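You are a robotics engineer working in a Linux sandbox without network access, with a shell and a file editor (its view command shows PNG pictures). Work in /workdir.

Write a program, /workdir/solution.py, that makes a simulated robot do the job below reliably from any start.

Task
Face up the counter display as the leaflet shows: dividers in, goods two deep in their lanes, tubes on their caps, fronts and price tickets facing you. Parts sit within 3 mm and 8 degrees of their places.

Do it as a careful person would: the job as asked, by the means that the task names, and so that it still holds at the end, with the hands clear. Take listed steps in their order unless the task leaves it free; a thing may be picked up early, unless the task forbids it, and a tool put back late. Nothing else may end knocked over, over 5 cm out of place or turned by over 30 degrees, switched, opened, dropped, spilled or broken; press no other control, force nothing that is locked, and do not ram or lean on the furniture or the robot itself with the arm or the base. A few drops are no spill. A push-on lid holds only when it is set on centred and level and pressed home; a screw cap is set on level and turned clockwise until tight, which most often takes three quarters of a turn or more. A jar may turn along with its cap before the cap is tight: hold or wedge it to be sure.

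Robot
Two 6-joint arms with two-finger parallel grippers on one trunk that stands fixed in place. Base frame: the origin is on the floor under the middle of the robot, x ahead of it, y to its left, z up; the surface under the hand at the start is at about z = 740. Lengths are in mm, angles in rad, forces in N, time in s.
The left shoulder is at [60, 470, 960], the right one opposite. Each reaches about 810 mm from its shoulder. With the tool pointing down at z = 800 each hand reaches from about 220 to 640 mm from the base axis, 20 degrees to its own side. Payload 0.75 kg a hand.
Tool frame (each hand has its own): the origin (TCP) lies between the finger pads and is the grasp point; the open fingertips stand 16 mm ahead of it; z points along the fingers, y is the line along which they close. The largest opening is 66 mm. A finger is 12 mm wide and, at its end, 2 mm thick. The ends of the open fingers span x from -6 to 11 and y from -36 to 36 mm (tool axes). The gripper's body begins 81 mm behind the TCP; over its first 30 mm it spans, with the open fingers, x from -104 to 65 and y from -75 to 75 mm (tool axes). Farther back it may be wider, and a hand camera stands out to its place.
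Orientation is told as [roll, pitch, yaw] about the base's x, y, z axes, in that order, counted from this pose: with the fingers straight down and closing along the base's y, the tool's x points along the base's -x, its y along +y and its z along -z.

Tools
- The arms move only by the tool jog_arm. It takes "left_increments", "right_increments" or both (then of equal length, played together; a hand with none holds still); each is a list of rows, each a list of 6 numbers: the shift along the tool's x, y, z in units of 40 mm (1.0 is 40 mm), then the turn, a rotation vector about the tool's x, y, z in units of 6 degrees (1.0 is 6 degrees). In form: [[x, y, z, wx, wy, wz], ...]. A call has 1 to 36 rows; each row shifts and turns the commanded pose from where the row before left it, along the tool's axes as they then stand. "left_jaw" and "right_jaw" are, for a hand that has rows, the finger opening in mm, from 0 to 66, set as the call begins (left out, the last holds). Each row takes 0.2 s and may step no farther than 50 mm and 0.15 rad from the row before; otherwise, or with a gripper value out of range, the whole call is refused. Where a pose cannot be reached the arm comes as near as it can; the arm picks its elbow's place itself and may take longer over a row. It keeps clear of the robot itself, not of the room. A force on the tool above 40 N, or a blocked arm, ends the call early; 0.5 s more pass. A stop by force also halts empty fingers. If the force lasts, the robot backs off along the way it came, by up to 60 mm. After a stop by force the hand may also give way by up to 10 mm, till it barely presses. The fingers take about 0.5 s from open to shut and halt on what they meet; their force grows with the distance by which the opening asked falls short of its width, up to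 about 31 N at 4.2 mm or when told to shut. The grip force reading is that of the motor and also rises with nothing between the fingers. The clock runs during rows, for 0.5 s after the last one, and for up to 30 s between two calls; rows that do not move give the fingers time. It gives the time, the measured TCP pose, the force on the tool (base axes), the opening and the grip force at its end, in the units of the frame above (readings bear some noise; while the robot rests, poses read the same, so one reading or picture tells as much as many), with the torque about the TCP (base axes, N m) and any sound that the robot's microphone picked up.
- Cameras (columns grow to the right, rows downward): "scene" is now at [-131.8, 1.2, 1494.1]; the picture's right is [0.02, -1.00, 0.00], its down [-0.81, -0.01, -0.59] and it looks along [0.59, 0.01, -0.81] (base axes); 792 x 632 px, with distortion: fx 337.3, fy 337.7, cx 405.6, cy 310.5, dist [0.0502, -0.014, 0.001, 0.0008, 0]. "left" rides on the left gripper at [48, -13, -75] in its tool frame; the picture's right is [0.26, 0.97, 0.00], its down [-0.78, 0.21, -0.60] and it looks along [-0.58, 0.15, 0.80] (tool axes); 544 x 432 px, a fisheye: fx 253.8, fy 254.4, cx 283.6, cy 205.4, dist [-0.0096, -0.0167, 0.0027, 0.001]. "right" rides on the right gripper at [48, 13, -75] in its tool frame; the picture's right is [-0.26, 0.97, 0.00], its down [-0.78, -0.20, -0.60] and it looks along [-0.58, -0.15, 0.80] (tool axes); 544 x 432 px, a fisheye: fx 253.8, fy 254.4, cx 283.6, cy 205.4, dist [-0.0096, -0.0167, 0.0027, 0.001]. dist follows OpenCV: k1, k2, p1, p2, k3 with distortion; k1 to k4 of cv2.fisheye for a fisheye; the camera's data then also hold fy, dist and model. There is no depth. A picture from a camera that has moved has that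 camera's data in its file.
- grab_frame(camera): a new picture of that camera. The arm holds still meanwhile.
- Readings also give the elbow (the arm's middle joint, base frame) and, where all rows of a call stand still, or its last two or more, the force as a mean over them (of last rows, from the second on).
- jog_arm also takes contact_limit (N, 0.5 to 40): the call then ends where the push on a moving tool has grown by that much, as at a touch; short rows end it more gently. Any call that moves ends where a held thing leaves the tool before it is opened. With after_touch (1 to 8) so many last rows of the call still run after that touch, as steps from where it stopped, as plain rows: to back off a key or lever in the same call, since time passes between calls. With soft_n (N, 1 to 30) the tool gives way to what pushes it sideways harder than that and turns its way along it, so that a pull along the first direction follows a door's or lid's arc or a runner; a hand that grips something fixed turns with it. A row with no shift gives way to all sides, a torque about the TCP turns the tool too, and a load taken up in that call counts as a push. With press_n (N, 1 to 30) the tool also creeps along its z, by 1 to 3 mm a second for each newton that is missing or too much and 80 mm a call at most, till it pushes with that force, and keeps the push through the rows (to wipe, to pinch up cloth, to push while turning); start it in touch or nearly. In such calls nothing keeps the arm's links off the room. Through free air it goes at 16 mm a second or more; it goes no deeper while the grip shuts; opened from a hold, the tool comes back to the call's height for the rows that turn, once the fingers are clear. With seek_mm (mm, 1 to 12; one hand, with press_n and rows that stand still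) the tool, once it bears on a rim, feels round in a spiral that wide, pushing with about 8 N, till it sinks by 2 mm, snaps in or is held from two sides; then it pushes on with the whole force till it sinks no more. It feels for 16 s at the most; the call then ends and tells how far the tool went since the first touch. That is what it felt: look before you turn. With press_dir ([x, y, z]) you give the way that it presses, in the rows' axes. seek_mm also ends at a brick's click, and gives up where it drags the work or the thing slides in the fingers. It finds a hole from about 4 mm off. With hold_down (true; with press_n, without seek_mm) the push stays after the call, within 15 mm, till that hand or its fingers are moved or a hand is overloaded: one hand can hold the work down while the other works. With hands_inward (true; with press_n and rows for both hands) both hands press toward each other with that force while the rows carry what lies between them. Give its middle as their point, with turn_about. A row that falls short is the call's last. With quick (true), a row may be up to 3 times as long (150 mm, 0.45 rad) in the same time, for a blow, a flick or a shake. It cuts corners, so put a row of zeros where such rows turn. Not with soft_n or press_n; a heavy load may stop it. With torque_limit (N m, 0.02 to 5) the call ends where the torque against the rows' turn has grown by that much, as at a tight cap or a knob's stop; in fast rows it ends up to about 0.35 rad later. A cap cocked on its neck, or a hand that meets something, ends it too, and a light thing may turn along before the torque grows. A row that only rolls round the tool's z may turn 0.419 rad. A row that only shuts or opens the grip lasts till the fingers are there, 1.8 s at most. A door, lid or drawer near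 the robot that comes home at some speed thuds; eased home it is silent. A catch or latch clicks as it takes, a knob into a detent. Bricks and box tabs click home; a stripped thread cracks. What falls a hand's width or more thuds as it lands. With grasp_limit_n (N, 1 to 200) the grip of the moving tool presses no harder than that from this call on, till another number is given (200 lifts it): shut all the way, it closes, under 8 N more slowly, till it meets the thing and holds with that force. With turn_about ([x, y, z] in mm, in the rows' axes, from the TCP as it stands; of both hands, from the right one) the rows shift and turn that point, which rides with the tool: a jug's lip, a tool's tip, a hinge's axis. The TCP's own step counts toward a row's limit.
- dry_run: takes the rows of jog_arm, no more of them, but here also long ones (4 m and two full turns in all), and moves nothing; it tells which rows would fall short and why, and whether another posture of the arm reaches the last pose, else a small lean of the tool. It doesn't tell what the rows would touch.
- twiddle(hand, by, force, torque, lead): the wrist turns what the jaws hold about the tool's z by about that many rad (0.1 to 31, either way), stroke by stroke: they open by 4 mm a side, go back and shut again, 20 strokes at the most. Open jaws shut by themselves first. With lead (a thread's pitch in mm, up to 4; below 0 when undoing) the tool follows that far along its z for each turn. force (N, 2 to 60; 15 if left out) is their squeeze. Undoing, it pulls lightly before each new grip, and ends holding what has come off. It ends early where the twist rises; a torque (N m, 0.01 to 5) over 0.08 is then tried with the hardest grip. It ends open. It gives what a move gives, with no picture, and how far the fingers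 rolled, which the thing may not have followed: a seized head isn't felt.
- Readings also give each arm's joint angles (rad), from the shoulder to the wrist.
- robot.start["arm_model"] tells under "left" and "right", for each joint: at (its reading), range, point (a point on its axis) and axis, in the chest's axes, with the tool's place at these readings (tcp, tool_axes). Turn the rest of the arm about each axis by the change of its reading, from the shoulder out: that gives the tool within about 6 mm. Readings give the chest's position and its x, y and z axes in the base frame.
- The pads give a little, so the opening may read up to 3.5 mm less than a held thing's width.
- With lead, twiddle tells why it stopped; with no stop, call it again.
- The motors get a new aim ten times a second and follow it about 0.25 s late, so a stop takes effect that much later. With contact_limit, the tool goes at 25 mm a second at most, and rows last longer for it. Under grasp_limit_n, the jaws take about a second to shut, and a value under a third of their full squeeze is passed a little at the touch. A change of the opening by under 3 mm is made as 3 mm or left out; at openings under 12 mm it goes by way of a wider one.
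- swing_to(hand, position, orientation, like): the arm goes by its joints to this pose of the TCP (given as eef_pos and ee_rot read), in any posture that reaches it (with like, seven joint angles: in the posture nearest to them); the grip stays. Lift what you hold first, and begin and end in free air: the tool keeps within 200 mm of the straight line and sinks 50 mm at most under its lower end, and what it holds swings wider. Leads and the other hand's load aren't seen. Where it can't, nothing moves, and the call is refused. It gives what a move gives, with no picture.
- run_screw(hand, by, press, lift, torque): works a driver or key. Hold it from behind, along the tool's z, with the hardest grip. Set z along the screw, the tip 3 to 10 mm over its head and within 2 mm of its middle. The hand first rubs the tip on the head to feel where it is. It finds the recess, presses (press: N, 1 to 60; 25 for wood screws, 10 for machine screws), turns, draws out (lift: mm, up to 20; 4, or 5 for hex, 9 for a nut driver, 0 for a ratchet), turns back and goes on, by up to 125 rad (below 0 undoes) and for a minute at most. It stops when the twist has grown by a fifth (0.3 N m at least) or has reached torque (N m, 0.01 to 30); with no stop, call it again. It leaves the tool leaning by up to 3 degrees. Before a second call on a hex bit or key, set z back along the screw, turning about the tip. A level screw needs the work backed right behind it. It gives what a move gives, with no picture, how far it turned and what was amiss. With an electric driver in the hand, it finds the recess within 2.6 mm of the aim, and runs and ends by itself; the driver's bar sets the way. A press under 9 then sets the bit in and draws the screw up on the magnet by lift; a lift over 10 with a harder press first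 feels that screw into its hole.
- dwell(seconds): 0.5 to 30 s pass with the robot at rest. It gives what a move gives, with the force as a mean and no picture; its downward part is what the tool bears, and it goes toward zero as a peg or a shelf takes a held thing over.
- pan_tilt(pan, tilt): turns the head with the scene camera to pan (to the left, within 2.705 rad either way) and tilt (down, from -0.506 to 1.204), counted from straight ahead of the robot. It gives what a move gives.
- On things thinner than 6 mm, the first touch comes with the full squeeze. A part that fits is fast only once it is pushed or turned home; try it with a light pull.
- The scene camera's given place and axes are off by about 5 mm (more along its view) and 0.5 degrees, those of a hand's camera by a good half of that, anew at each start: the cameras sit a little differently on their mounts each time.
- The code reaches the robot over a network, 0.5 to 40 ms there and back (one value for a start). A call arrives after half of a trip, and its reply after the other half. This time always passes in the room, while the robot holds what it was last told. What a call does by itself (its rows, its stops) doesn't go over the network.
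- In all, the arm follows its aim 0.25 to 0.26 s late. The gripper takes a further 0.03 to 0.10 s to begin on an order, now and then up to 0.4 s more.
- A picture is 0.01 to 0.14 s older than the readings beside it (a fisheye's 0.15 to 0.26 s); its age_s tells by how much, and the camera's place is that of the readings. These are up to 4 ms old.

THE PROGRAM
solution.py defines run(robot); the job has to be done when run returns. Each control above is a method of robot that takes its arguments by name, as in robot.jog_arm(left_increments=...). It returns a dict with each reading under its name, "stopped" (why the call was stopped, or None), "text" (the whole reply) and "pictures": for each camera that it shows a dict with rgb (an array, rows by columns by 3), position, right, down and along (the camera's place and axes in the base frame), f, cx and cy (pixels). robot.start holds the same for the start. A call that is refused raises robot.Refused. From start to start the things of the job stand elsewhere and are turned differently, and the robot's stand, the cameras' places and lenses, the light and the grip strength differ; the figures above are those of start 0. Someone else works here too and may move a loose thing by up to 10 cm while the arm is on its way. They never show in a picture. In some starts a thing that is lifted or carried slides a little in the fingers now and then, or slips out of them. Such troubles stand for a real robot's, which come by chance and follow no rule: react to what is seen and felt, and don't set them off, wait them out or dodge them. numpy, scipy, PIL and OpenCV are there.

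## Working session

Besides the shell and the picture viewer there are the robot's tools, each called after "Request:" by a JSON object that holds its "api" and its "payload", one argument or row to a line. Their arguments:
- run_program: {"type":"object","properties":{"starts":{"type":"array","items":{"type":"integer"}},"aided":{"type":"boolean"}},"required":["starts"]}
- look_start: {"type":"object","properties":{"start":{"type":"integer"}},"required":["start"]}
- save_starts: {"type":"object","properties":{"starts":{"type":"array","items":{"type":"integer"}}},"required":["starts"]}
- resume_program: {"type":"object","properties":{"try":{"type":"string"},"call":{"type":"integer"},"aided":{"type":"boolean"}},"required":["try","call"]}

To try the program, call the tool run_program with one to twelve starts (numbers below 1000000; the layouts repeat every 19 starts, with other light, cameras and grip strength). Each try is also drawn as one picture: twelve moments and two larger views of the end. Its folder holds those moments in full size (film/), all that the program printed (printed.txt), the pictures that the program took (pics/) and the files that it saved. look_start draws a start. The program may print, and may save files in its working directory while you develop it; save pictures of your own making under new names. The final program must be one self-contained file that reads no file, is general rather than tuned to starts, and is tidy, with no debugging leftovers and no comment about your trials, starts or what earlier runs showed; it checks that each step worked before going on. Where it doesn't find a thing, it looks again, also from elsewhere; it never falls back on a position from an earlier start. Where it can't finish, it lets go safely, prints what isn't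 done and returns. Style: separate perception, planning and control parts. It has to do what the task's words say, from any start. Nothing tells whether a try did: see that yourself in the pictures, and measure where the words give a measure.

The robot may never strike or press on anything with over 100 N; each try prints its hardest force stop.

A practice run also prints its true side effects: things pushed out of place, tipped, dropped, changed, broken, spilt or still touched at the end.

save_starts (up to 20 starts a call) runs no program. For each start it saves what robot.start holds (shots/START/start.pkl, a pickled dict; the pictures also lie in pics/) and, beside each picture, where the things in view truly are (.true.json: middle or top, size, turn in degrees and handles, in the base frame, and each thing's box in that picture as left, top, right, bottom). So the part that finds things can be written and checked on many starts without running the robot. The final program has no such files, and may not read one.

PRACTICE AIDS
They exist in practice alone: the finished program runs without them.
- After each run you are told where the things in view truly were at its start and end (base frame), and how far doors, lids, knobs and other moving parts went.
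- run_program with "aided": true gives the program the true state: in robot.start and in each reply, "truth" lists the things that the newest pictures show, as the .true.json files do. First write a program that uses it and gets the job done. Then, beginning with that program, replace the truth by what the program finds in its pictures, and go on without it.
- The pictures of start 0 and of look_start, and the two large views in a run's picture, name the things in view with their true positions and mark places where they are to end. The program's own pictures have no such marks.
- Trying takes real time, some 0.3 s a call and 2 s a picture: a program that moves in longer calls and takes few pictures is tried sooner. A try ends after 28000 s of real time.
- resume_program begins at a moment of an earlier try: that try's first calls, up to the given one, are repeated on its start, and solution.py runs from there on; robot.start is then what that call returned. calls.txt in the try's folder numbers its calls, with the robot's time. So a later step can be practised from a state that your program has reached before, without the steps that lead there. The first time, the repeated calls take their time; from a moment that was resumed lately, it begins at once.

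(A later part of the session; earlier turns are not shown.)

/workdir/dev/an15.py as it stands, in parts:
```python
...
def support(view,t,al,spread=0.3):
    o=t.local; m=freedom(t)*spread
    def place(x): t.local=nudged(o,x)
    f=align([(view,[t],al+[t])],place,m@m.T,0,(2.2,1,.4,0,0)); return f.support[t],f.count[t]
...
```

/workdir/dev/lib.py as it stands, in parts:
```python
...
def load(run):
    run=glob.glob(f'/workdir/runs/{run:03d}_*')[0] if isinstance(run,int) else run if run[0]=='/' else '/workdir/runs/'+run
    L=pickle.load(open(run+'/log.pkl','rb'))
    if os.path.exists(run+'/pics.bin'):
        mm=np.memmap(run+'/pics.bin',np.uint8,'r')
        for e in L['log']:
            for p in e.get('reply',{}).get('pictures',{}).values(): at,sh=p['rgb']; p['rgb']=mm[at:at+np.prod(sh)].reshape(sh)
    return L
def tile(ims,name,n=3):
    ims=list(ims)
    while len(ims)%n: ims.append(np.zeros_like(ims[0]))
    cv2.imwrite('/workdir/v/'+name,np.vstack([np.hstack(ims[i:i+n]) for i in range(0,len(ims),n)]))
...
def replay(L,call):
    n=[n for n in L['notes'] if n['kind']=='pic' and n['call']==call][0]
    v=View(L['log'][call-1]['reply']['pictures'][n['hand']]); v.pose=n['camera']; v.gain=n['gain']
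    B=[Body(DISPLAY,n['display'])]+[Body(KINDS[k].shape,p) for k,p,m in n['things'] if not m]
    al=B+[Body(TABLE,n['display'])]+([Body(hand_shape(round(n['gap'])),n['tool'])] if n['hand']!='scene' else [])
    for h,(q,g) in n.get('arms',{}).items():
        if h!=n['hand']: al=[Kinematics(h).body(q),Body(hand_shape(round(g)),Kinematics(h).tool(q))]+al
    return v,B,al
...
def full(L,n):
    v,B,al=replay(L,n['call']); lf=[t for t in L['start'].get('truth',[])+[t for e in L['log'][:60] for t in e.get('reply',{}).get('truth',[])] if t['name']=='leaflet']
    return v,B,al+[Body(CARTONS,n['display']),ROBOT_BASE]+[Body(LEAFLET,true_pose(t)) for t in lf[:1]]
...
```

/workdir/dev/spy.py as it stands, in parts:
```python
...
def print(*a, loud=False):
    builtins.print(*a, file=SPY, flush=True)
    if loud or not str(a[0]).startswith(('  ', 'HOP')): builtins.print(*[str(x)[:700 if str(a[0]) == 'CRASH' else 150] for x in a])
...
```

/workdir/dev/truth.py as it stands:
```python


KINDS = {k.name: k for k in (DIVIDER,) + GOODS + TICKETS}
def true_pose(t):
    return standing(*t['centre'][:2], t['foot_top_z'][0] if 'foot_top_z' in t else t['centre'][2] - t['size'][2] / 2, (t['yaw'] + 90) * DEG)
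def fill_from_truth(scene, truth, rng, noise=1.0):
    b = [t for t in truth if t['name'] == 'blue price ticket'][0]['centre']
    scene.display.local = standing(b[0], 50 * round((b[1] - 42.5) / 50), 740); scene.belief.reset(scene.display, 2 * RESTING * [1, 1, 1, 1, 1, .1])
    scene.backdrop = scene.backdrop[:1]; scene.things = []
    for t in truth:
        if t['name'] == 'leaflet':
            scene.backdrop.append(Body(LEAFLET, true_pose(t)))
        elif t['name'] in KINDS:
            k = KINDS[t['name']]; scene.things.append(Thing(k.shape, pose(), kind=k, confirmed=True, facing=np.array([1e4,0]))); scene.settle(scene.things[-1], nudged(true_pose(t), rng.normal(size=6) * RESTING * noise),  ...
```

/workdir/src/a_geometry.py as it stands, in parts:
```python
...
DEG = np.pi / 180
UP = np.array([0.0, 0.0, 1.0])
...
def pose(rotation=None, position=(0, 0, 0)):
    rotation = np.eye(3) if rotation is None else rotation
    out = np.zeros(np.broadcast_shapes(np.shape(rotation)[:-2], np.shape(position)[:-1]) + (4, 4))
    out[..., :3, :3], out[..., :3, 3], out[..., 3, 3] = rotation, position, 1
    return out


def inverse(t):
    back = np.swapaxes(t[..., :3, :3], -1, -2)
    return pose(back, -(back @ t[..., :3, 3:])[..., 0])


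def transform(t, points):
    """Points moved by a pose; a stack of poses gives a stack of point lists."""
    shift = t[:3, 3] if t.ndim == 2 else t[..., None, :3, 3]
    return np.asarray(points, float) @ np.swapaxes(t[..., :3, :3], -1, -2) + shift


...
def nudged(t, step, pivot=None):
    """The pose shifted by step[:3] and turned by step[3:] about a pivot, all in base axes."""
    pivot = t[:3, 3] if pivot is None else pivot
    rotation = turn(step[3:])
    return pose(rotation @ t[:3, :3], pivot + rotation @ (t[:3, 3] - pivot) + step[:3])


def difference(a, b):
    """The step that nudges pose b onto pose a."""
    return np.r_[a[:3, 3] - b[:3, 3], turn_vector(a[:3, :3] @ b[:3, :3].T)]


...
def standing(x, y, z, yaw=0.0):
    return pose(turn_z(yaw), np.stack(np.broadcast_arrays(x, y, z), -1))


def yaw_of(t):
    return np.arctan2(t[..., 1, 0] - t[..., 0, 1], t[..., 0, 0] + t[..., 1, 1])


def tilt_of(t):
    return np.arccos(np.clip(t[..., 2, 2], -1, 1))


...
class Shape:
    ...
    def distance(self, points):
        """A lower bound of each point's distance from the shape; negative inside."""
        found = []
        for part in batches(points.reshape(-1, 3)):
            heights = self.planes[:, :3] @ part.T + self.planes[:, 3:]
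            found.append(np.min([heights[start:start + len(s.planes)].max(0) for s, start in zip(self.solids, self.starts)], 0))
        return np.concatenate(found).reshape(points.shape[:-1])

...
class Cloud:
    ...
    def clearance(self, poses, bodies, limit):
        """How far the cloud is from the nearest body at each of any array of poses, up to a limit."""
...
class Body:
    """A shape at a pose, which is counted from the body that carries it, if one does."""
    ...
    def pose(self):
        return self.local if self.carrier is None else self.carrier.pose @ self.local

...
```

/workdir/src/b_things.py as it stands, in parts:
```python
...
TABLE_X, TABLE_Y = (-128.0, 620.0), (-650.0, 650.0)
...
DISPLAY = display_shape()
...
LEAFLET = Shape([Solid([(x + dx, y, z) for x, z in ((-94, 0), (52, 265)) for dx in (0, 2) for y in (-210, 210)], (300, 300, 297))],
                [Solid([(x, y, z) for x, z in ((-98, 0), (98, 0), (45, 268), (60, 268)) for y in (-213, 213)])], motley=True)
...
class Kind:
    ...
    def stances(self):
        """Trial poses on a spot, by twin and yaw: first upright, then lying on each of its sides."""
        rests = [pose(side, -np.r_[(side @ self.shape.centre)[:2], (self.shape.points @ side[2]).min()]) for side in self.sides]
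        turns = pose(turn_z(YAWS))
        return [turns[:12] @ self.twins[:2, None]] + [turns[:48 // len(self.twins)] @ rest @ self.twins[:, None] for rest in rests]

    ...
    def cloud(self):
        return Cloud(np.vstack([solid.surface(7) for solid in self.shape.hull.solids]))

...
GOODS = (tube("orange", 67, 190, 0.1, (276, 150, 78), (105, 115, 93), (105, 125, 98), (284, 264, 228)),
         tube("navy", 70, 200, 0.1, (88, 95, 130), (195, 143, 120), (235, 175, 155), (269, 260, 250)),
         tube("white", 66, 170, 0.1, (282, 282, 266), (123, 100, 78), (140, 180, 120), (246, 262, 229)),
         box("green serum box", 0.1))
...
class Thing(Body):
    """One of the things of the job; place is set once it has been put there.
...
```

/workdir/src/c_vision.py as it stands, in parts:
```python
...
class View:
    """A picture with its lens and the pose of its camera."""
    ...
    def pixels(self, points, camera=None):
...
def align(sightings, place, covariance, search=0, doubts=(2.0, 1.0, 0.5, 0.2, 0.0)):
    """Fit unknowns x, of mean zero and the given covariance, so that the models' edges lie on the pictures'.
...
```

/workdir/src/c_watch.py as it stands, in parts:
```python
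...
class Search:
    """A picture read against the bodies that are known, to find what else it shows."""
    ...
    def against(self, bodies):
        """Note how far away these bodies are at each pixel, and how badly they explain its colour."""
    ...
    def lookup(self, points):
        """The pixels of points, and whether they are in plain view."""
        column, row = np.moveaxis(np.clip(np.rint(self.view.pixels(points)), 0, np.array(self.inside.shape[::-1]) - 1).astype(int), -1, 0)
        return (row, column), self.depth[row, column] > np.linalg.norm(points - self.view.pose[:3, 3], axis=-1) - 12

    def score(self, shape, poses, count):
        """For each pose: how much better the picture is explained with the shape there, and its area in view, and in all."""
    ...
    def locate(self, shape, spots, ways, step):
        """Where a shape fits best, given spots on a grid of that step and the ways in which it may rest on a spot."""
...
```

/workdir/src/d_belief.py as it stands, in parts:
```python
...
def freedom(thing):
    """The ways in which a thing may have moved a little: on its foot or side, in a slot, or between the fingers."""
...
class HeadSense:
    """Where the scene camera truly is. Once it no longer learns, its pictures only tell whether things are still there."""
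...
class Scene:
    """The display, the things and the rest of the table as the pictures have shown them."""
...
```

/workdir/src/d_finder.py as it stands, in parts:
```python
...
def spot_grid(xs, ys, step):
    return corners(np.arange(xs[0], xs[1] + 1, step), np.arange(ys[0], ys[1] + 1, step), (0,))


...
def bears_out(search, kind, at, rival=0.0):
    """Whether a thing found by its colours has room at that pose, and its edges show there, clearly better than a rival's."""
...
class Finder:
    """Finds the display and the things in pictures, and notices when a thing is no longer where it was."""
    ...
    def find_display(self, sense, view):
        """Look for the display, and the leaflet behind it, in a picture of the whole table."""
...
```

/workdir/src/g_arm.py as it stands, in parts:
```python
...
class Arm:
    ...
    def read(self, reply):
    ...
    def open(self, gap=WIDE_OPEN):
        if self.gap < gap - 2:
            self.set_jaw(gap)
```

```bash
cd /workdir && cat > /tmp/q1.py <<'EOF'
exec(open('/workdir/dev/lib.py').read())
L=load('040_start214')
last=None
for n in L['notes']:
    if n['kind']!='pic': continue
    s=' '.join('%s %s y%.0f t%.0f'%('MISS' if m else 'ok',np.round(p[:2,3]),yaw_of(p)/DEG,tilt_of(p)/DEG) for k,p,m in n['things'] if k=='orange tube')
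    idx=[i for i,(k,p,m) in enumerate(n['things']) if k=='orange tube']
    if n['call']<72 or 170<n['call']<230 or n['call']>325: print(n['call'],n['hand'][0],np.round(n['camera'][:3,3]),s,[round(n['seen'].get(i,-1),2) for i in idx])
n=L['notes'][-1]
for k,p,m in n['things']: print(k,np.round(p[:3,3]),m)
EOF
export OMP_NUM_THREADS=1 OPENBLAS_NUM_THREADS=1; python /tmp/q1.py; ls runs/040_start214/pics | head -40
```

```text
8 l [ 455.  104. 1095.] MISS [0. 0.] y0 t0 MISS [0. 0.] y0 t0 [-1, -1]
11 r [ 319. -389. 1099.] MISS [0. 0.] y0 t0 MISS [0. 0.] y0 t0 [-1, -1]
11 s [-132.    0. 1504.] ok [416. 146.] y124 t0 MISS [0. 0.] y0 t0 [np.float64(0.95), -1]
13 r [ 410. -400. 1086.] ok [416. 146.] y124 t0 MISS [0. 0.] y0 t0 [-1, -1]
15 r [ 313. -469. 1061.] ok [416. 146.] y124 t0 MISS [0. 0.] y0 t0 [-1, -1]
17 r [ 397. -518. 1063.] ok [416. 146.] y124 t0 MISS [0. 0.] y0 t0 [-1, -1]
19 r [ 388. -293. 1060.] ok [416. 146.] y125 t0 MISS [0. 0.] y0 t0 [np.float64(0.86), -1]
21 r [ 355. -211. 1080.] ok [416. 146.] y126 t0 MISS [0. 0.] y0 t0 [np.float64(0.9), -1]
23 r [ 428.  -69. 1063.] ok [416. 146.] y126 t0 MISS [0. 0.] y0 t0 [-1, -1]
26 l [ 468.  272. 1079.] ok [415. 146.] y126 t0 MISS [0. 0.] y0 t0 [np.float64(0.88), -1]
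28 l [ 472.  333. 1104.] ok [415. 146.] y127 t0 MISS [0. 0.] y0 t0 [np.float64(0.95), -1]
30 l [ 345.  387. 1083.] ok [415. 146.] y127 t0 ok [ 680. -276.] y-75 t0 [np.float64(0.94), -1]
33 r [ 521. -356. 1090.] ok [415. 146.] y127 t0 MISS [ 680. -276.] y-75 t0 [-1, -1]
35 s [-133.   -1. 1504.] ok [415. 146.] y127 t0 MISS [ 680. -276.] y-75 t0 [np.float64(0.96), -1]
37 r [ 539. -120. 1076.] ok [415. 146.] y127 t0 MISS [ 680. -276.] y-75 t0 [-1, -1]
39 r [ 441. -186. 1053.] ok [415. 146.] y127 t0 MISS [ 680. -276.] y-75 t0 [-1, -1]
41 r [ 547. -451. 1080.] ok [415. 146.] y127 t0 MISS [ 680. -276.] y-75 t0 [-1, -1]
43 r [ 550. -311. 1052.] ok [415. 146.] y127 t0 MISS [ 680. -276.] y-75 t0 [-1, -1]
46 r [ 568. -352. 1081.] ok [415. 146.] y127 t0 MISS [ 680. -276.] y-75 t0 [-1, -1]
48 r [ 444.  -98. 1068.] ok [415. 146.] y127 t0 MISS [ 680. -276.] y-75 t0 [np.float64(0.89), -1]
50 r [ 570. -352. 1124.] ok [415. 146.] y127 t0 MISS [ 680. -276.] y-75 t0 [-1, -1]
52 r [ 458. -178. 1086.] ok [415. 146.] y127 t0 MISS [ 680. -276.] y-75 t0 [np.float64(0.92), -1]
54 r [ 538. -329. 1071.] ok [415. 146.] y127 t0 MISS [ 680. -276.] y-75 t0 [-1, -1]
57 r [ 550.   10. 1112.] ok [415. 146.] y127 t0 MISS [ 680. -276.] y-75 t0 [np.float64(0.78), -1]
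59 r [ 670. -362. 1094.] ok [415. 146.] y127 t0 MISS [ 680. -276.] y-75 t0 [-1, -1]
63 l [ 354.  412. 1116.] ok [415. 146.] y127 t0 MISS [ 680. -276.] y-75 t0 [np.float64(0.91), -1]
66 r [ 217. -610. 1065.] ok [415. 146.] y127 t0 MISS [ 680. -276.] y-75 t0 [-1, -1]
69 r [ 367. -334. 1086.] ok [415. 146.] y127 t0 MISS [ 680. -276.] y-75 t0 [-1, -1]
171 r [ 478. -417. 1037.] ok [415. 146.] y126 t0 MISS [ 680. -276.] y-75 t0 [-1, -1]
173 s [-133.   -0. 1505.] ok [415. 146.] y126 t0 MISS [ 680. -276.] y-75 t0 [np.float64(0.96), -1]
175 r [ 555. -146. 1124.] ok [415. 146.] y126 t0 MISS [ 680. -276.] y-75 t0 [-1, -1]
177 r [ 495. -203. 1112.] ok [415. 146.] y126 t0 MISS [ 680. -276.] y-75 t0 [-1, -1]
179 r [ 610. -439. 1111.] ok [415. 146.] y126 t0 MISS [ 680. -276.] y-75 t0 [-1, -1]
181 r [ 610. -171. 1102.] ok [415. 146.] y126 t0 MISS [ 680. -276.] y-75 t0 [np.float64(0.98), -1]
183 r [ 656. -286. 1105.] ok [415. 146.] y126 t0 MISS [ 680. -276.] y-75 t0 [-1, -1]
185 r [ 458.  -22. 1095.] ok [415. 146.] y126 t0 MISS [ 680. -276.] y-75 t0 [np.float64(0.91), -1]
188 r [ 506. -185. 1081.] ok [415. 146.] y126 t0 MISS [ 680. -276.] y-75 t0 [-1, -1]
190 r [ 378.  -46. 1125.] ok [415. 146.] y127 t0 ok [ 745. -357.] y60 t0 [np.float64(0.83), -1]
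192 r [ 624. -290. 1103.] ok [415. 146.] y127 t0 MISS [ 745. -357.] y60 t0 [-1, -1]
194 s [-133.   -1. 1505.] ok [415. 146.] y127 t0 MISS [ 745. -357.] y60 t0 [np.float64(0.96), -1]
196 r [ 605. -209. 1085.] ok [415. 146.] y127 t0 MISS [ 745. -357.] y60 t0 [-1, -1]
198 r [ 579. -289. 1102.] ok [415. 146.] y127 t0 MISS [ 745. -357.] y60 t0 [-1, -1]
200 r [ 619. -493. 1118.] ok [415. 146.] y127 t0 MISS [ 745. -357.] y60 t0 [-1, -1]
202 r [ 505. -387. 1113.] ok [415. 146.] y127 t0 MISS [ 745. -357.] y60 t0 [-1, -1]
205 l [ 564.  342. 1089.] ok [415. 146.] y127 t0 MISS [ 745. -357.] y60 t0 [-1, -1]
208 r [ 539. -488. 1102.] ok [415. 146.] y127 t0 MISS [ 745. -357.] y60 t0 [-1, -1]
211 l [ 281.  425. 1134.] ok [415. 146.] y127 t0 MISS [ 745. -357.] y60 t0 [np.float64(0.95), -1]
214 r [ 280. -537. 1113.] ok [415. 146.] y127 t0 MISS [ 745. -357.] y60 t0 [-1, -1]
216 r [ 424. -262. 1095.] ok [415. 146.] y127 t0 MISS [ 745. -357.] y60 t0 [-1, -1]
218 r [ 513. -199. 1095.] ok [415. 146.] y127 t0 MISS [ 745. -357.] y60 t0 [np.float64(0.96), -1]
220 r [ 515. -264. 1105.] ok [415. 146.] y127 t0 MISS [ 745. -357.] y60 t0 [-1, -1]
222 r [ 477.  -81. 1096.] ok [415. 146.] y127 t0 MISS [ 745. -357.] y60 t0 [np.float64(0.94), -1]
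225 r [ 426. -225. 1062.] ok [415. 146.] y127 t0 MISS [ 745. -357.] y60 t0 [-1, -1]
227 r [ 401.  -68. 1111.] ok [415. 146.] y127 t0 MISS [ 745. -357.] y60 t0 [np.float64(0.85), -1]
326 r [ 562. -240.  933.] ok [415. 146.] y126 t0 MISS [ 745. -357.] y60 t0 [-1, -1]
327 l [ 499.   72. 1075.] ok [415. 146.] y126 t0 MISS [ 745. -357.] y60 t0 [-1, -1]
329 r [ 538. -239.  970.] ok [415. 146.] y126 t0 MISS [ 745. -357.] y60 t0 [-1, -1]
330 l [ 499.   72. 1076.] ok [415. 146.] y126 t0 MISS [ 745. -357.] y60 t0 [-1, -1]
334 l [ 515.   98. 1081.] ok [415. 146.] y126 t0 MISS [ 745. -357.] y60 t0 [-1, -1]
338 r [ 484. -389. 1096.] ok [415. 146.] y126 t0 MISS [ 745. -357.] y60 t0 [-1, -1]
orange price ticket [ 413. -277.  743.] False
blue price ticket [ 412. -107.  743.] False
white price ticket [411. -22. 743.] False
green price ticket [ 412. -192.  743.] False
orange tube [415. 146. 740.] False
navy tube [ 649. -425.  741.] False
green serum box [507. 340. 739.] False
orange tube [ 745. -357.  741.] True
navy tube [493. 247. 740.] False
green serum box [ 480. -437.  740.] False
lane divider [580. -69. 759.] False
lane divider [ 581. -228.  759.] False
lane divider [ 580. -146.  760.] False
white tube [ 530. -562.  741.] False
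white tube [635. 131. 740.] False
000_left.json
000_left.png
000_right.json
000_right.png
000_scene.json
000_scene.png
008_scene.json
008_scene.png
011_left.json
011_left.png
015_right.json
015_right.png
018_right.json
018_right.png
021_right.json
021_right.png
023_right.json
023_right.png
026_right.json
026_right.png
028_right.json
028_right.png
031_right.json
031_right.png
035_left.json
035_left.png
038_left.json
038_left.png
041_left.json
041_left.png
045_right.json
045_right.png
048_scene.json
048_scene.png
051_right.json
051_right.png
053_right.json
053_right.png
056_right.json
056_right.png
```

```bash
cd /workdir && cat > /tmp/q2.py <<'EOF'
exec(open('/workdir/dev/lib.py').read())
L=load('040_start214')
ims=[]
for c in (11,33,41,43,46,50,54,59,183):
    n=[n for n in L['notes'] if n['kind']=='pic' and n['call']==c][-1]
    try: v,B,al=replay(L,c if c!=11 else 35)
    except Exception as e: print(c,e); continue
    im=np.clip(v.rgb[:,:,::-1]*v.gain[::-1],0,255).astype(np.uint8).copy()
    p=v.pixels(np.array([692,-304,835.])); cv2.circle(im,tuple(p.astype(int)),3,(0,0,255),-1)
    im=cv2.resize(im,(600,476)); cv2.putText(im,str(c),(4,22),0,.7,(0,255,255),2); ims.append(im)
tile(ims,'a.png',3)
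EOF
export OMP_NUM_THREADS=1 OPENBLAS_NUM_THREADS=1; python /tmp/q2.py
```

```text
(no output)
```

View /workdir/v/a.png

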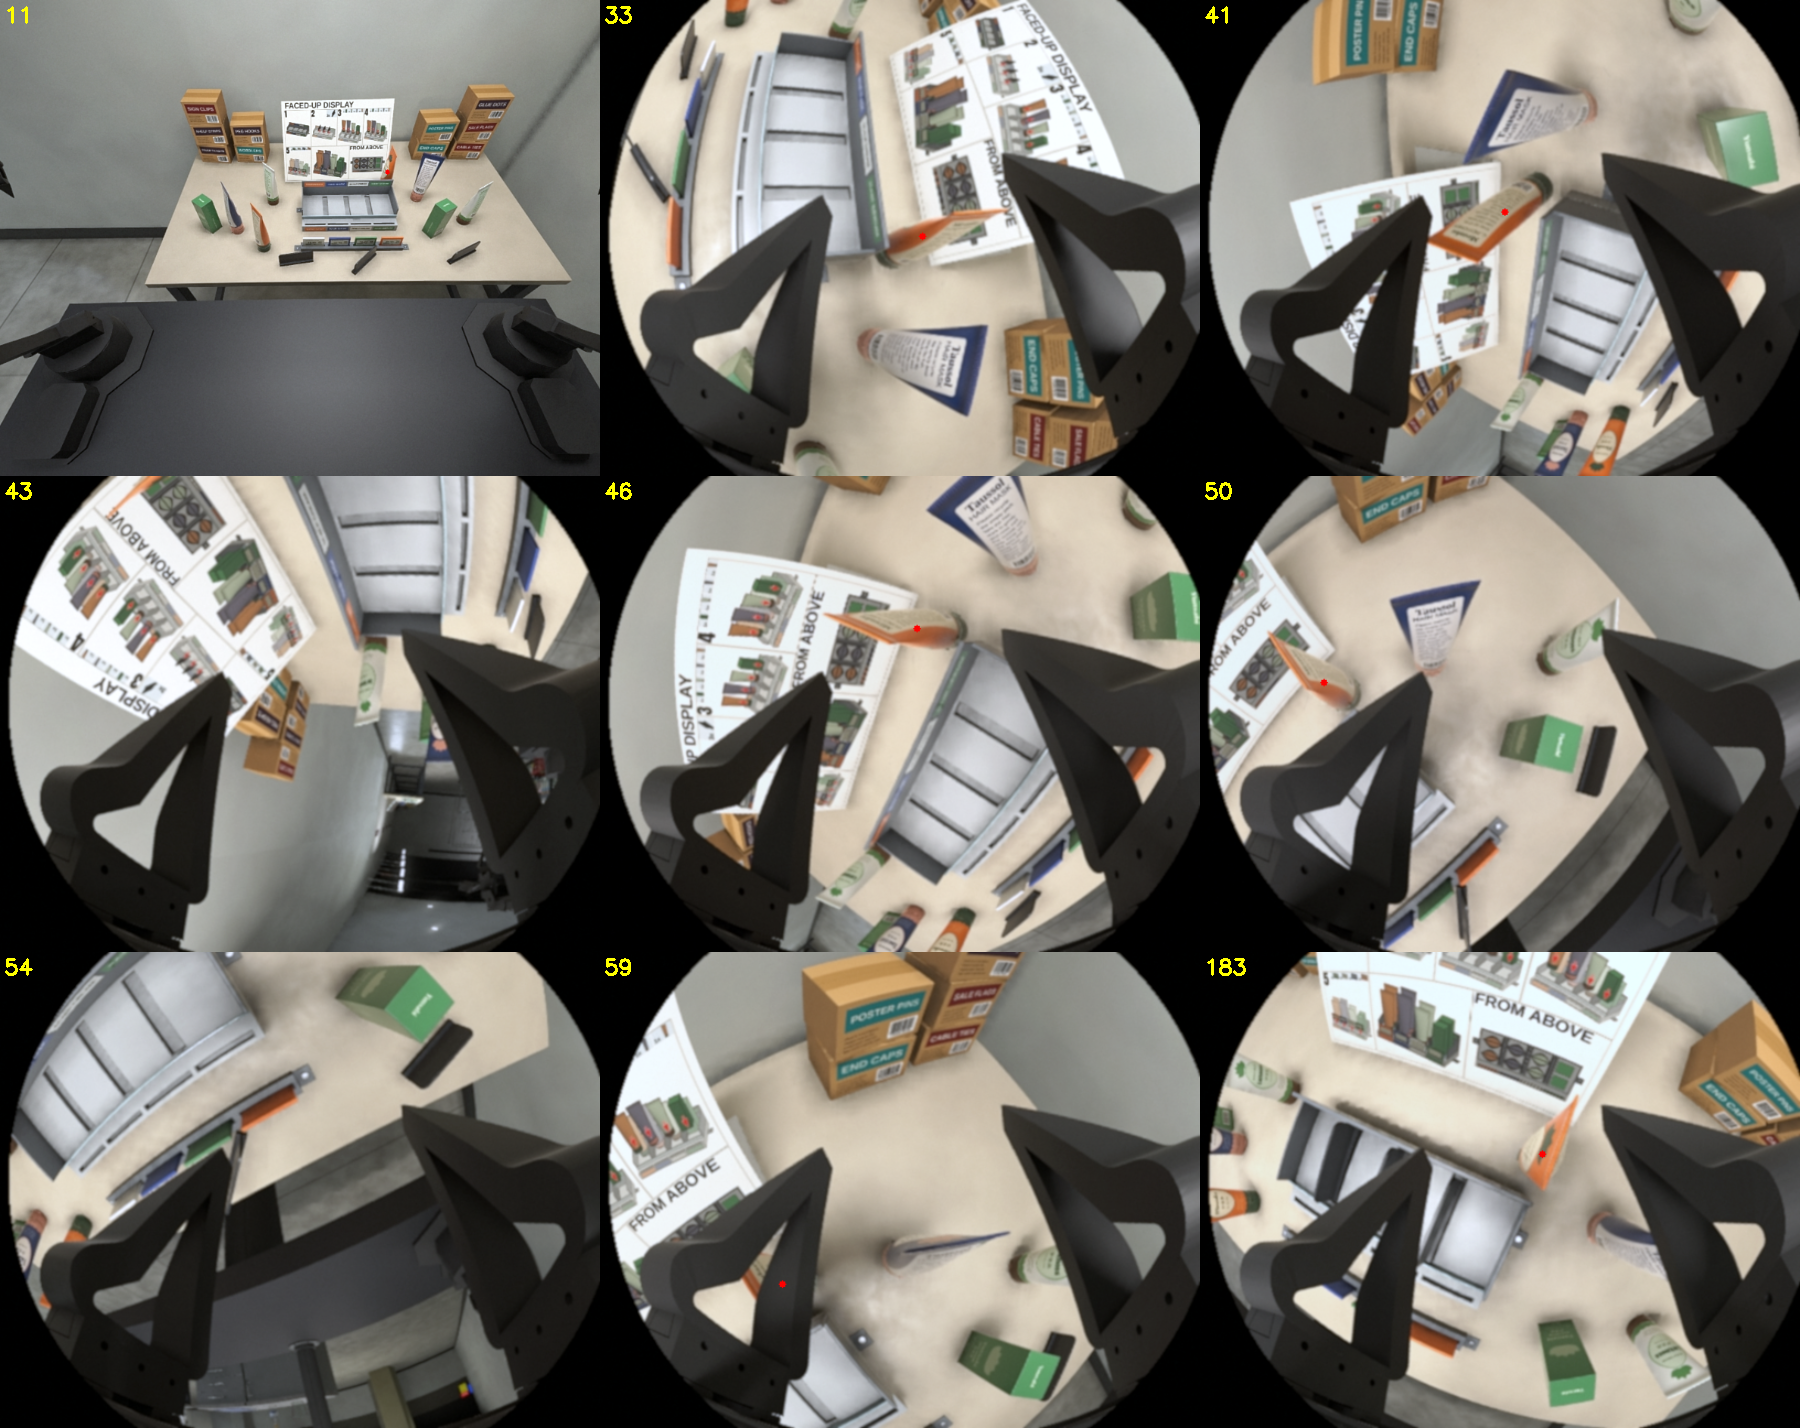

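```bash
cd /workdir && cat > /tmp/q3.py <<'EOF'
exec(open('/workdir/dev/lib.py').read())
L=load('040_start214')
K=GOODS[0]
print([t for t in L['start']['truth'] if t['name']=='leaflet'])
for c in (35,33,41,46,50,179,183,192):
    n=[n for n in L['notes'] if n['kind']=='pic' and n['call']==c][-1]
    v,B,al=full(L,n)
    D=B[0]; true=D.pose@standing(687-408,-306+150,0,(-177+90)*DEG)
    s=Search(v).against(al)
    g,sh,wh=s.score(K.shape,true,2500)
    f=s.locate(K.shape,true[:3,3]+spot_grid((-10,10),(-10,10),10),K.stances[0],10)
    body=Thing(K.shape,f.pose,kind=K)
    def place(x): body.local=nudged(f.pose,x)
    fit=align([(v,[body],al+[body])],place,(4*freedom(body)*[1,1,1,1,1,2])**2)
    print(c,n['hand'][0],'true q %.2f share %.2f'%(g/max(sh,1),sh/wh),'| near',np.round(f.pose[:2,3]-true[:2,3]),'yaw %.0f q %.2f share %.2f gain %.0f support %.2f n %d'%(yaw_of(f.pose)/DEG,f.quality,f.share,f.gains.max(),fit.support[body],fit.count[body]),'clear %.1f'%K.cloud.clearance(body.pose,al,5))
    spots=spot_grid((TABLE_X[0]+12,420),(TABLE_Y[0]+12,TABLE_Y[1]-12),10); spots=transform(D.pose,spots[DISPLAY.hull.distance(spots+10*UP)>6])
    ways=K.stances[0]; middle=transform(ways[0,0],K.shape.centre)
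    at,shown=s.lookup(spots[:,None]+np.c_[[0.3,1.0,1.4,1.7]]*middle); likely=spots[(s.surprise[at]*shown).max(1)>3]
    for _ in range(3):
        f=s.locate(K.shape,likely,ways,10)
        print('     found',np.round(f.pose[:2,3]-true[:2,3]),'yaw %.0f q %.2f share %.2f gain %.0f'%(yaw_of(f.pose)/DEG,f.quality,f.share,f.gains.max()),bears_out(s,K,f.pose))
        likely=likely[np.linalg.norm((likely-transform(f.pose,K.shape.centre))[:,:2],axis=1)>40]
EOF
export OMP_NUM_THREADS=1 OPENBLAS_NUM_THREADS=1; python /tmp/q3.py
```

```text
[]
35 s true q 4.27 share 0.61 | near [-2.  0.] yaw -90 q 4.59 share 0.58 gain 14264 support 0.96 n 34 clear -0.1
     found [ 4. -2.] yaw -90 q 4.41 share 0.61 gain 14402 True
     found [ 41. -17.] yaw 75 q 3.20 share 0.74 gain 12356 True
     found [ 81. -31.] yaw 75 q 0.97 share 0.95 gain 4823 False
33 r true q 2.64 share 0.93 | near [3. 0.] yaw -90 q 2.34 share 0.94 gain 7711 support 0.54 n 67 clear -0.1
     found [-2. -2.] yaw -90 q 2.20 share 0.92 gain 6963 True
     found [-182. -153.] yaw -15 q 0.29 share 0.00 gain 2 False
     found [-124.  -33.] yaw -75 q -0.78 share 0.44 gain -479 False
41 r true q 2.71 share 1.00 | near [2. 0.] yaw -90 q 2.67 share 0.99 gain 14761 support 0.75 n 90 clear -0.1
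     found [ 2. -0.] yaw -90 q 2.78 share 0.99 gain 15313 True
     found [-377.  185.] yaw 30 q 0.00 share 0.00 gain 0 False
     found [-177. -120.] yaw 0 q -0.61 share 0.78 gain -821 False
46 r true q 2.48 share 0.98 | near [ 2. -2.] yaw -90 q 2.29 share 0.99 gain 6851 support 0.52 n 79 clear -0.1
     found [-0. -2.] yaw -90 q 2.18 share 0.99 gain 6457 True
     found [-326.  106.] yaw 45 q 0.00 share 0.00 gain 0 False
     found [-407.  175.] yaw 15 q -0.37 share 0.06 gain -132 False
50 r true q 1.51 share 1.00 | near [-2. -2.] yaw -90 q 1.33 share 1.00 gain 3627 support 0.48 n 62 clear -0.1
     found [-0. -2.] yaw -90 q 1.37 share 1.00 gain 3720 True
     found [-52. -13.] yaw -75 q 1.34 share 0.48 gain 1171 False
     found [-124.  -24.] yaw -135 q 0.71 share 0.33 gain 315 False
179 r true q 2.87 share 1.00 | near [ 0. -2.] yaw -90 q 2.78 share 1.00 gain 13649 support 0.69 n 82 clear -0.1
     found [-0. -2.] yaw -90 q 2.74 share 1.00 gain 13400 True
     found [-183. -164.] yaw -60 q 0.58 share 0.01 gain 16 False
     found [-134. -143.] yaw 120 q 0.00 share 0.00 gain 0 False
183 r true q 1.80 share 1.00 | near [-10.   2.] yaw 90 q 2.23 share 1.00 gain 3032 support 0.28 n 54 clear -0.0
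     found [-10.   1.] yaw 90 q 2.27 share 1.00 gain 3112 False
     found [-326.  346.] yaw 45 q -1.96 share 0.00 gain -12 False
     found [-378.  405.] yaw 30 q -1.71 share 0.01 gain -74 False
192 r true q 1.11 share 1.00 | near [ 0. -2.] yaw -90 q 1.26 share 1.00 gain 2152 support 0.63 n 69 clear -0.1
     found [-19.   2.] yaw 90 q 1.47 share 0.99 gain 2114 False
     found [-234. -233.] yaw -30 q -8.53 share 0.01 gain -196 False
     found [15. -2.] yaw -90 q -0.17 share 1.00 gain -329 False
```

```bash
cd /workdir && cat > /tmp/q4.py <<'EOF'
exec(open('/workdir/dev/lib.py').read())
L=load('040_start214')
K=GOODS[0]
pic=[e['reply']['pictures']['scene'] for e in L['log'] if e['name']=='grab_frame' and e['kw']['camera']=='scene'][0]
sc=Scene(); v=View(pic); head=HeadSense(v,sc.belief); print(Finder(sc).find_display(head,v))
lf=sc.backdrop[-1]; print('leaflet local',lf.local[:3,3],yaw_of(lf.local)/DEG, 'display',sc.display.pose[:3,3])
print({t['name'] for e in L['log'] for t in e.get('reply',{}).get('truth',[])})
for c in (35,33,41,46,50,179,183,192):
    n=[n for n in L['notes'] if n['kind']=='pic' and n['call']==c][-1]
    v,B,al=full(L,n)
    D=B[0]; true=D.pose@standing(687-408,-306+150,0,(-177+90)*DEG); al=al+[Body(LEAFLET,D.pose@lf.local)]
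    s=Search(v).against(al)
    g,sh,wh=s.score(K.shape,true,2500)
    f=s.locate(K.shape,true[:3,3]+spot_grid((-10,10),(-10,10),10),K.stances[0],10)
    body=Thing(K.shape,f.pose,kind=K)
    def place(x): body.local=nudged(f.pose,x)
    fit=align([(v,[body],al+[body])],place,(4*freedom(body)*[1,1,1,1,1,2])**2)
    print(c,n['hand'][0],'true q %.2f share %.2f'%(g/max(sh,1),sh/wh),'| near',np.round(f.pose[:2,3]-true[:2,3]),'yaw %.0f q %.2f share %.2f gain %.0f support %.2f n %d'%(yaw_of(f.pose)/DEG,f.quality,f.share,f.gains.max(),fit.support[body],fit.count[body]),'clear %.1f'%K.cloud.clearance(body.pose,al,5))
    spots=spot_grid((TABLE_X[0]+12,420),(TABLE_Y[0]+12,TABLE_Y[1]-12),10); spots=transform(D.pose,spots[DISPLAY.hull.distance(spots+10*UP)>6])
    ways=K.stances[0]; middle=transform(ways[0,0],K.shape.centre)
    at,shown=s.lookup(spots[:,None]+np.c_[[0.3,1.0,1.4,1.7]]*middle); likely=spots[(s.surprise[at]*shown).max(1)>3]
    for _ in range(3):
        f=s.locate(K.shape,likely,ways,10)
        print('     found',np.round(f.pose[:2,3]-true[:2,3]),'yaw %.0f q %.2f share %.2f gain %.0f'%(yaw_of(f.pose)/DEG,f.quality,f.share,f.gains.max()),bears_out(s,K,f.pose))
        likely=likely[np.linalg.norm((likely-transform(f.pose,K.shape.centre))[:,:2],axis=1)>40]
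EOF
export OMP_NUM_THREADS=1 OPENBLAS_NUM_THREADS=1; python /tmp/q4.py
```

```text
True
leaflet local [378.21  24.83   0.01] 1.60639513417736 display [ 416.89 -146.25  739.99]
{'white tube', 'sealed peg hooks carton', 'navy tube', 'sealed poster pins carton', 'white price ticket', 'green price ticket', 'sealed sign clips carton', 'orange tube', 'leaflet', 'green serum box', 'orange price ticket', 'blue price ticket', 'lane divider'}
35 s true q 2.12 share 0.61 | near [-2.  0.] yaw -90 q 2.40 share 0.59 gain 7570 support 0.94 n 34 clear -8.7
     found [ 2. -2.] yaw -90 q 2.25 share 0.60 gain 7213 False
     found [ 68. -26.] yaw 75 q 0.94 share 0.71 gain 3490 False
     found [117. -41.] yaw 75 q -0.07 share 0.42 gain -161 False
33 r true q 1.68 share 0.93 | near [ 0. -2.] yaw -90 q 1.43 share 0.94 gain 4631 support 0.53 n 65 clear -9.1
     found [-0. -2.] yaw -90 q 1.42 share 0.94 gain 4567 False
     found [131. 434.] yaw 120 q 0.25 share 0.02 gain 31 False
     found [-156. -166.] yaw 30 q -0.34 share 0.48 gain -472 False
41 r true q 1.98 share 1.00 | near [2. 0.] yaw -90 q 2.00 share 0.99 gain 11045 support 0.73 n 89 clear -9.7
     found [ 1. -2.] yaw -90 q 2.01 share 1.00 gain 11079 False
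     found [-377.  185.] yaw 30 q 0.00 share 0.00 gain 0 False
     found [133. 438.] yaw -30 q 0.00 share 0.00 gain 0 False
46 r true q 1.67 share 0.98 | near [-2. -2.] yaw -90 q 1.39 share 0.98 gain 4103 support 0.50 n 77 clear -8.8
     found [-0. -2.] yaw -90 q 1.49 share 0.99 gain 4407 False
     found [ 59. 363.] yaw -150 q 1.54 share 0.14 gain 1747 False
     found [-326.  106.] yaw 45 q 0.00 share 0.00 gain 0 False
50 r true q 1.10 share 1.00 | near [ 0. -2.] yaw -90 q 1.02 share 1.00 gain 2804 support 0.48 n 60 clear -9.5
     found [-0. -2.] yaw -90 q 1.03 share 1.00 gain 2800 False
     found [-124.  -24.] yaw -135 q 0.71 share 0.33 gain 315 False
     found [-59. -21.] yaw -75 q 0.36 share 0.41 gain 244 False
179 r true q 2.21 share 1.00 | near [ 0. -2.] yaw -90 q 2.16 share 1.00 gain 10589 support 0.69 n 82 clear -9.0
     found [ 1. -0.] yaw -90 q 2.16 share 1.00 gain 10649 False
     found [-157. -149.] yaw 105 q 0.61 share 0.11 gain 116 False
     found [ 73. 349.] yaw -165 q -0.02 share 0.45 gain -59 False
183 r true q 0.79 share 1.00 | near [-12.   4.] yaw 90 q 1.30 share 1.00 gain 1695 support 0.23 n 61 clear -0.5
     found [-12.   4.] yaw 90 q 1.49 share 1.00 gain 1962 False
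     found [ 81. 367.] yaw -150 q 0.56 share 0.30 gain 1263 False
     found [-326.  346.] yaw 45 q -1.96 share 0.00 gain -12 False
192 r true q 0.49 share 1.00 | near [-2. -2.] yaw -90 q 0.57 share 1.00 gain 946 support 0.61 n 69 clear -7.8
     found [-21.   5.] yaw 90 q 0.61 share 0.97 gain 839 False
     found [-234. -233.] yaw -30 q -8.53 share 0.01 gain -196 False
     found [-44. -21.] yaw 135 q -0.39 share 0.84 gain -649 False
```

```bash
cd /workdir && cat > /tmp/q5.py <<'EOF'
exec(open('/workdir/dev/lib.py').read())
L=load('040_start214')
print([t for e in L['log'] for t in e.get('reply',{}).get('truth',[]) if t['name']=='leaflet'][:1])
t=[t for e in L['log'] for t in e.get('reply',{}).get('truth',[]) if t['name']=='leaflet'][0]
T=true_pose(t); print(T[:3,3]-[408,-150,740],yaw_of(T)/DEG)
ims=[]
for c in (33,41,46,179):
    n=[n for n in L['notes'] if n['kind']=='pic' and n['call']==c][-1]
    v,B,al=full(L,n); D=B[0]
    s=2; im=cv2.resize(np.clip(v.rgb[:,:,::-1]*v.gain[::-1],0,255).astype(np.uint8),None,fx=s,fy=s)
    for P,col in ((D.pose@standing(378.2,24.8,0,1.6*DEG),(0,0,255)),(D.pose@inverse(standing(408,-150,740))@T,(0,200,0))):
        q=np.array([(-94,-210,0),(-94,210,0),(52,210,265),(52,-210,265),(-94,-210,0)],float)
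        pts=np.vstack([np.linspace(a,b,40) for a,b in zip(q[:-1],q[1:])])
        for p in v.pixels(transform(P,pts)): cv2.circle(im,tuple(np.rint(p*s).astype(int)),2,col,-1)
    ims.append(im)
tile(ims,'a.png',2)
EOF
export OMP_NUM_THREADS=1 OPENBLAS_NUM_THREADS=1; python /tmp/q5.py; grep -n "leaflet" dev/truth.py
```

```text
[{'name': 'leaflet', 'centre': [841.0, -121.0, 873.0], 'size': [420.0, 193.0, 265.0], 'yaw': -89.0, 'tilt': 0, 'foot_top_z': [740.0, 1005.0]}]
[433.  29.   0.] 1.0
11:        if t['name'] == 'leaflet':
```

View /workdir/v/a.png

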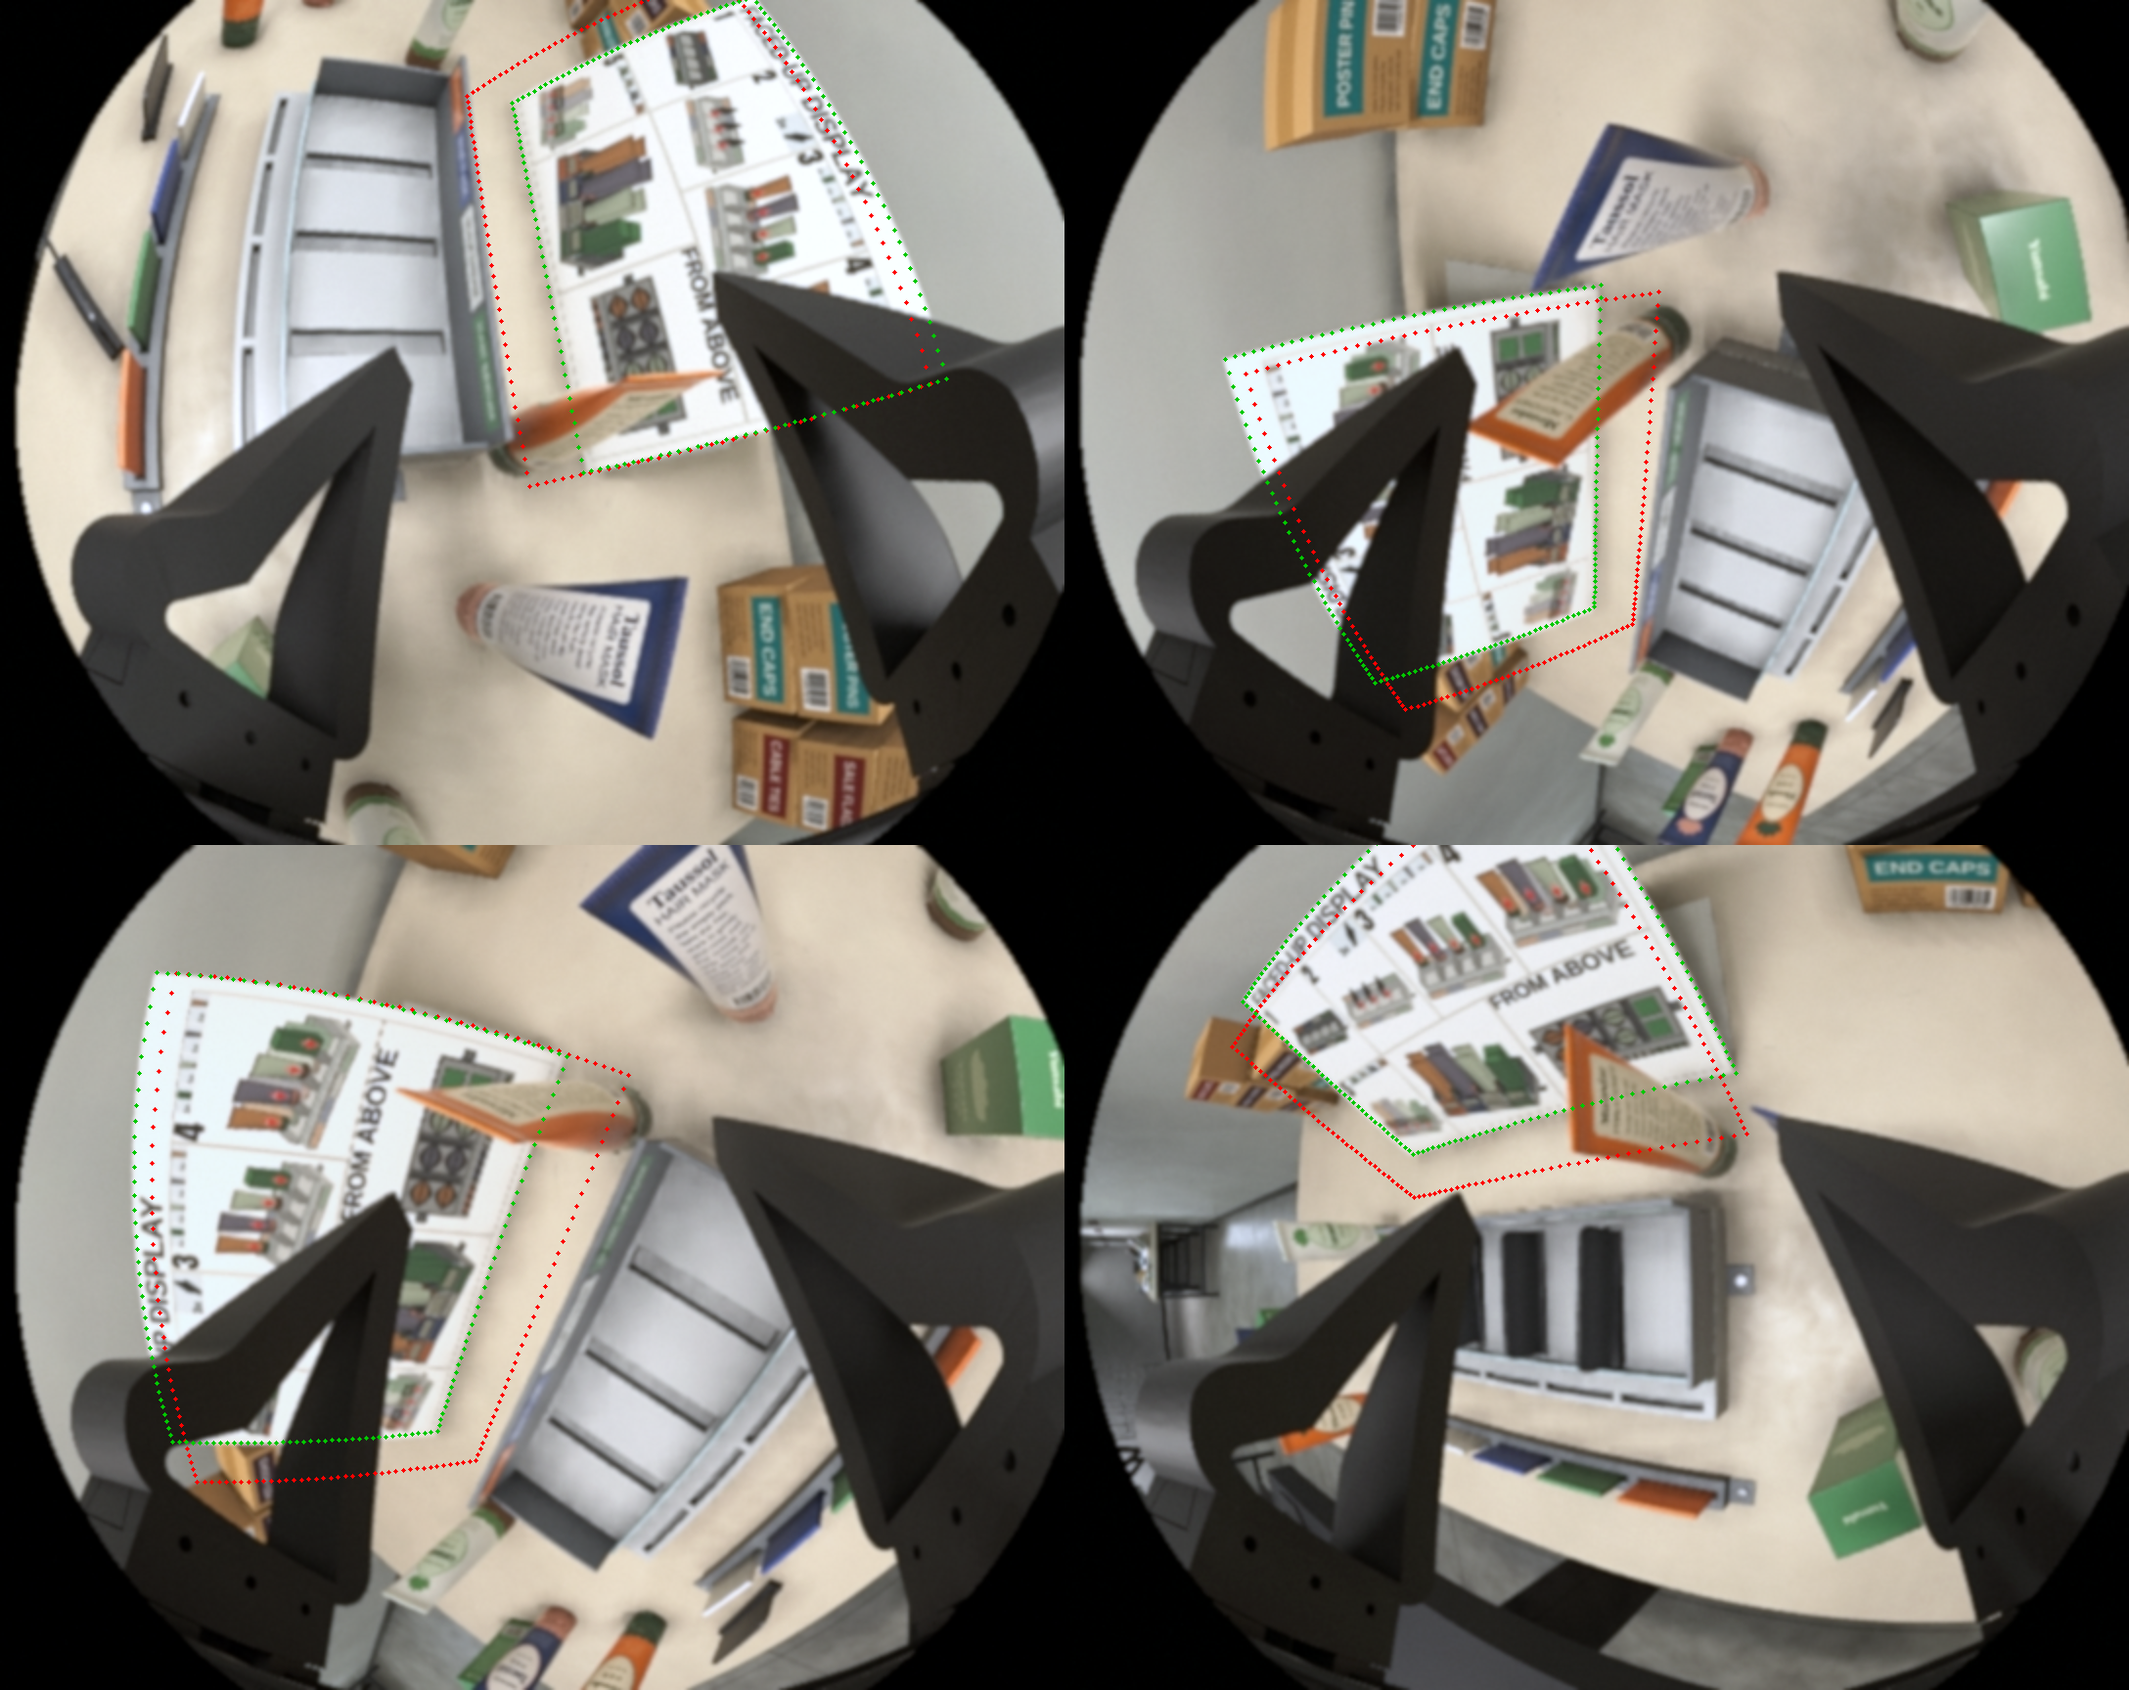

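```bash
cd /workdir && cat > dev/an49.py <<'EOF'
import sys; exec(open('/workdir/dev/lib.py').read())
truth={}
for d in glob.glob('/workdir/shots/*'):
    s=int(os.path.basename(d)); th=json.load(open(d+'/pics/000_scene.true.json'))['things']
    lf=[t for t in th if t['name']=='leaflet']; b=[t for t in th if t['name']=='blue price ticket']
    if lf and b:
        o=standing(b[0]['centre'][0],50*round((b[0]['centre'][1]-42.5)/50),740); truth[s%19]=inverse(o)@true_pose(lf[0])
def view_of(f):
    p=json.load(open(f[:-4]+'.json')); p['rgb']=cv2.imread(f)[:,:,::-1]; return View(p)
cases={}
for d in sorted(glob.glob('/workdir/runs/0[234]*_start*')):
    s=int(d.split('start')[1]); f=sorted(x for x in glob.glob(d+'/pics/0[01]*_scene.png') if '000_' not in x)
    if f and s%19 in truth: cases[s]=f[0]
part=int(sys.argv[1])
if part==0: print(len(cases),{k:(np.round(v[:2,3]).tolist(),round(yaw_of(v)/DEG)) for k,v in sorted(truth.items())})
for s in sorted(cases)[part::2]:
    sc=Scene(); v=view_of(cases[s]); head=HeadSense(v,sc.belief); t0=time.time(); ok=Finder(sc).find_display(head,v)
    if not ok: print(s,'no display'); continue
    d=difference(sc.backdrop[-1].local,truth[s%19]); print(s,s%19,'err %5.0f %5.0f %4.0f'%(d[0],d[1],d[5]/DEG),'%.1fs'%(time.time()-t0),'BAD' if np.abs(d[:2]).max()>15 else '',flush=True)
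EOF
export OMP_NUM_THREADS=1 OPENBLAS_NUM_THREADS=1; (timeout 250 python dev/an49.py 0 > /tmp/a1.txt 2>&1 & timeout 250 python dev/an49.py 1 > /tmp/a2.txt 2>&1; wait); paste /tmp/a1.txt /tmp/a2.txt
```

```text
0 {}	
```

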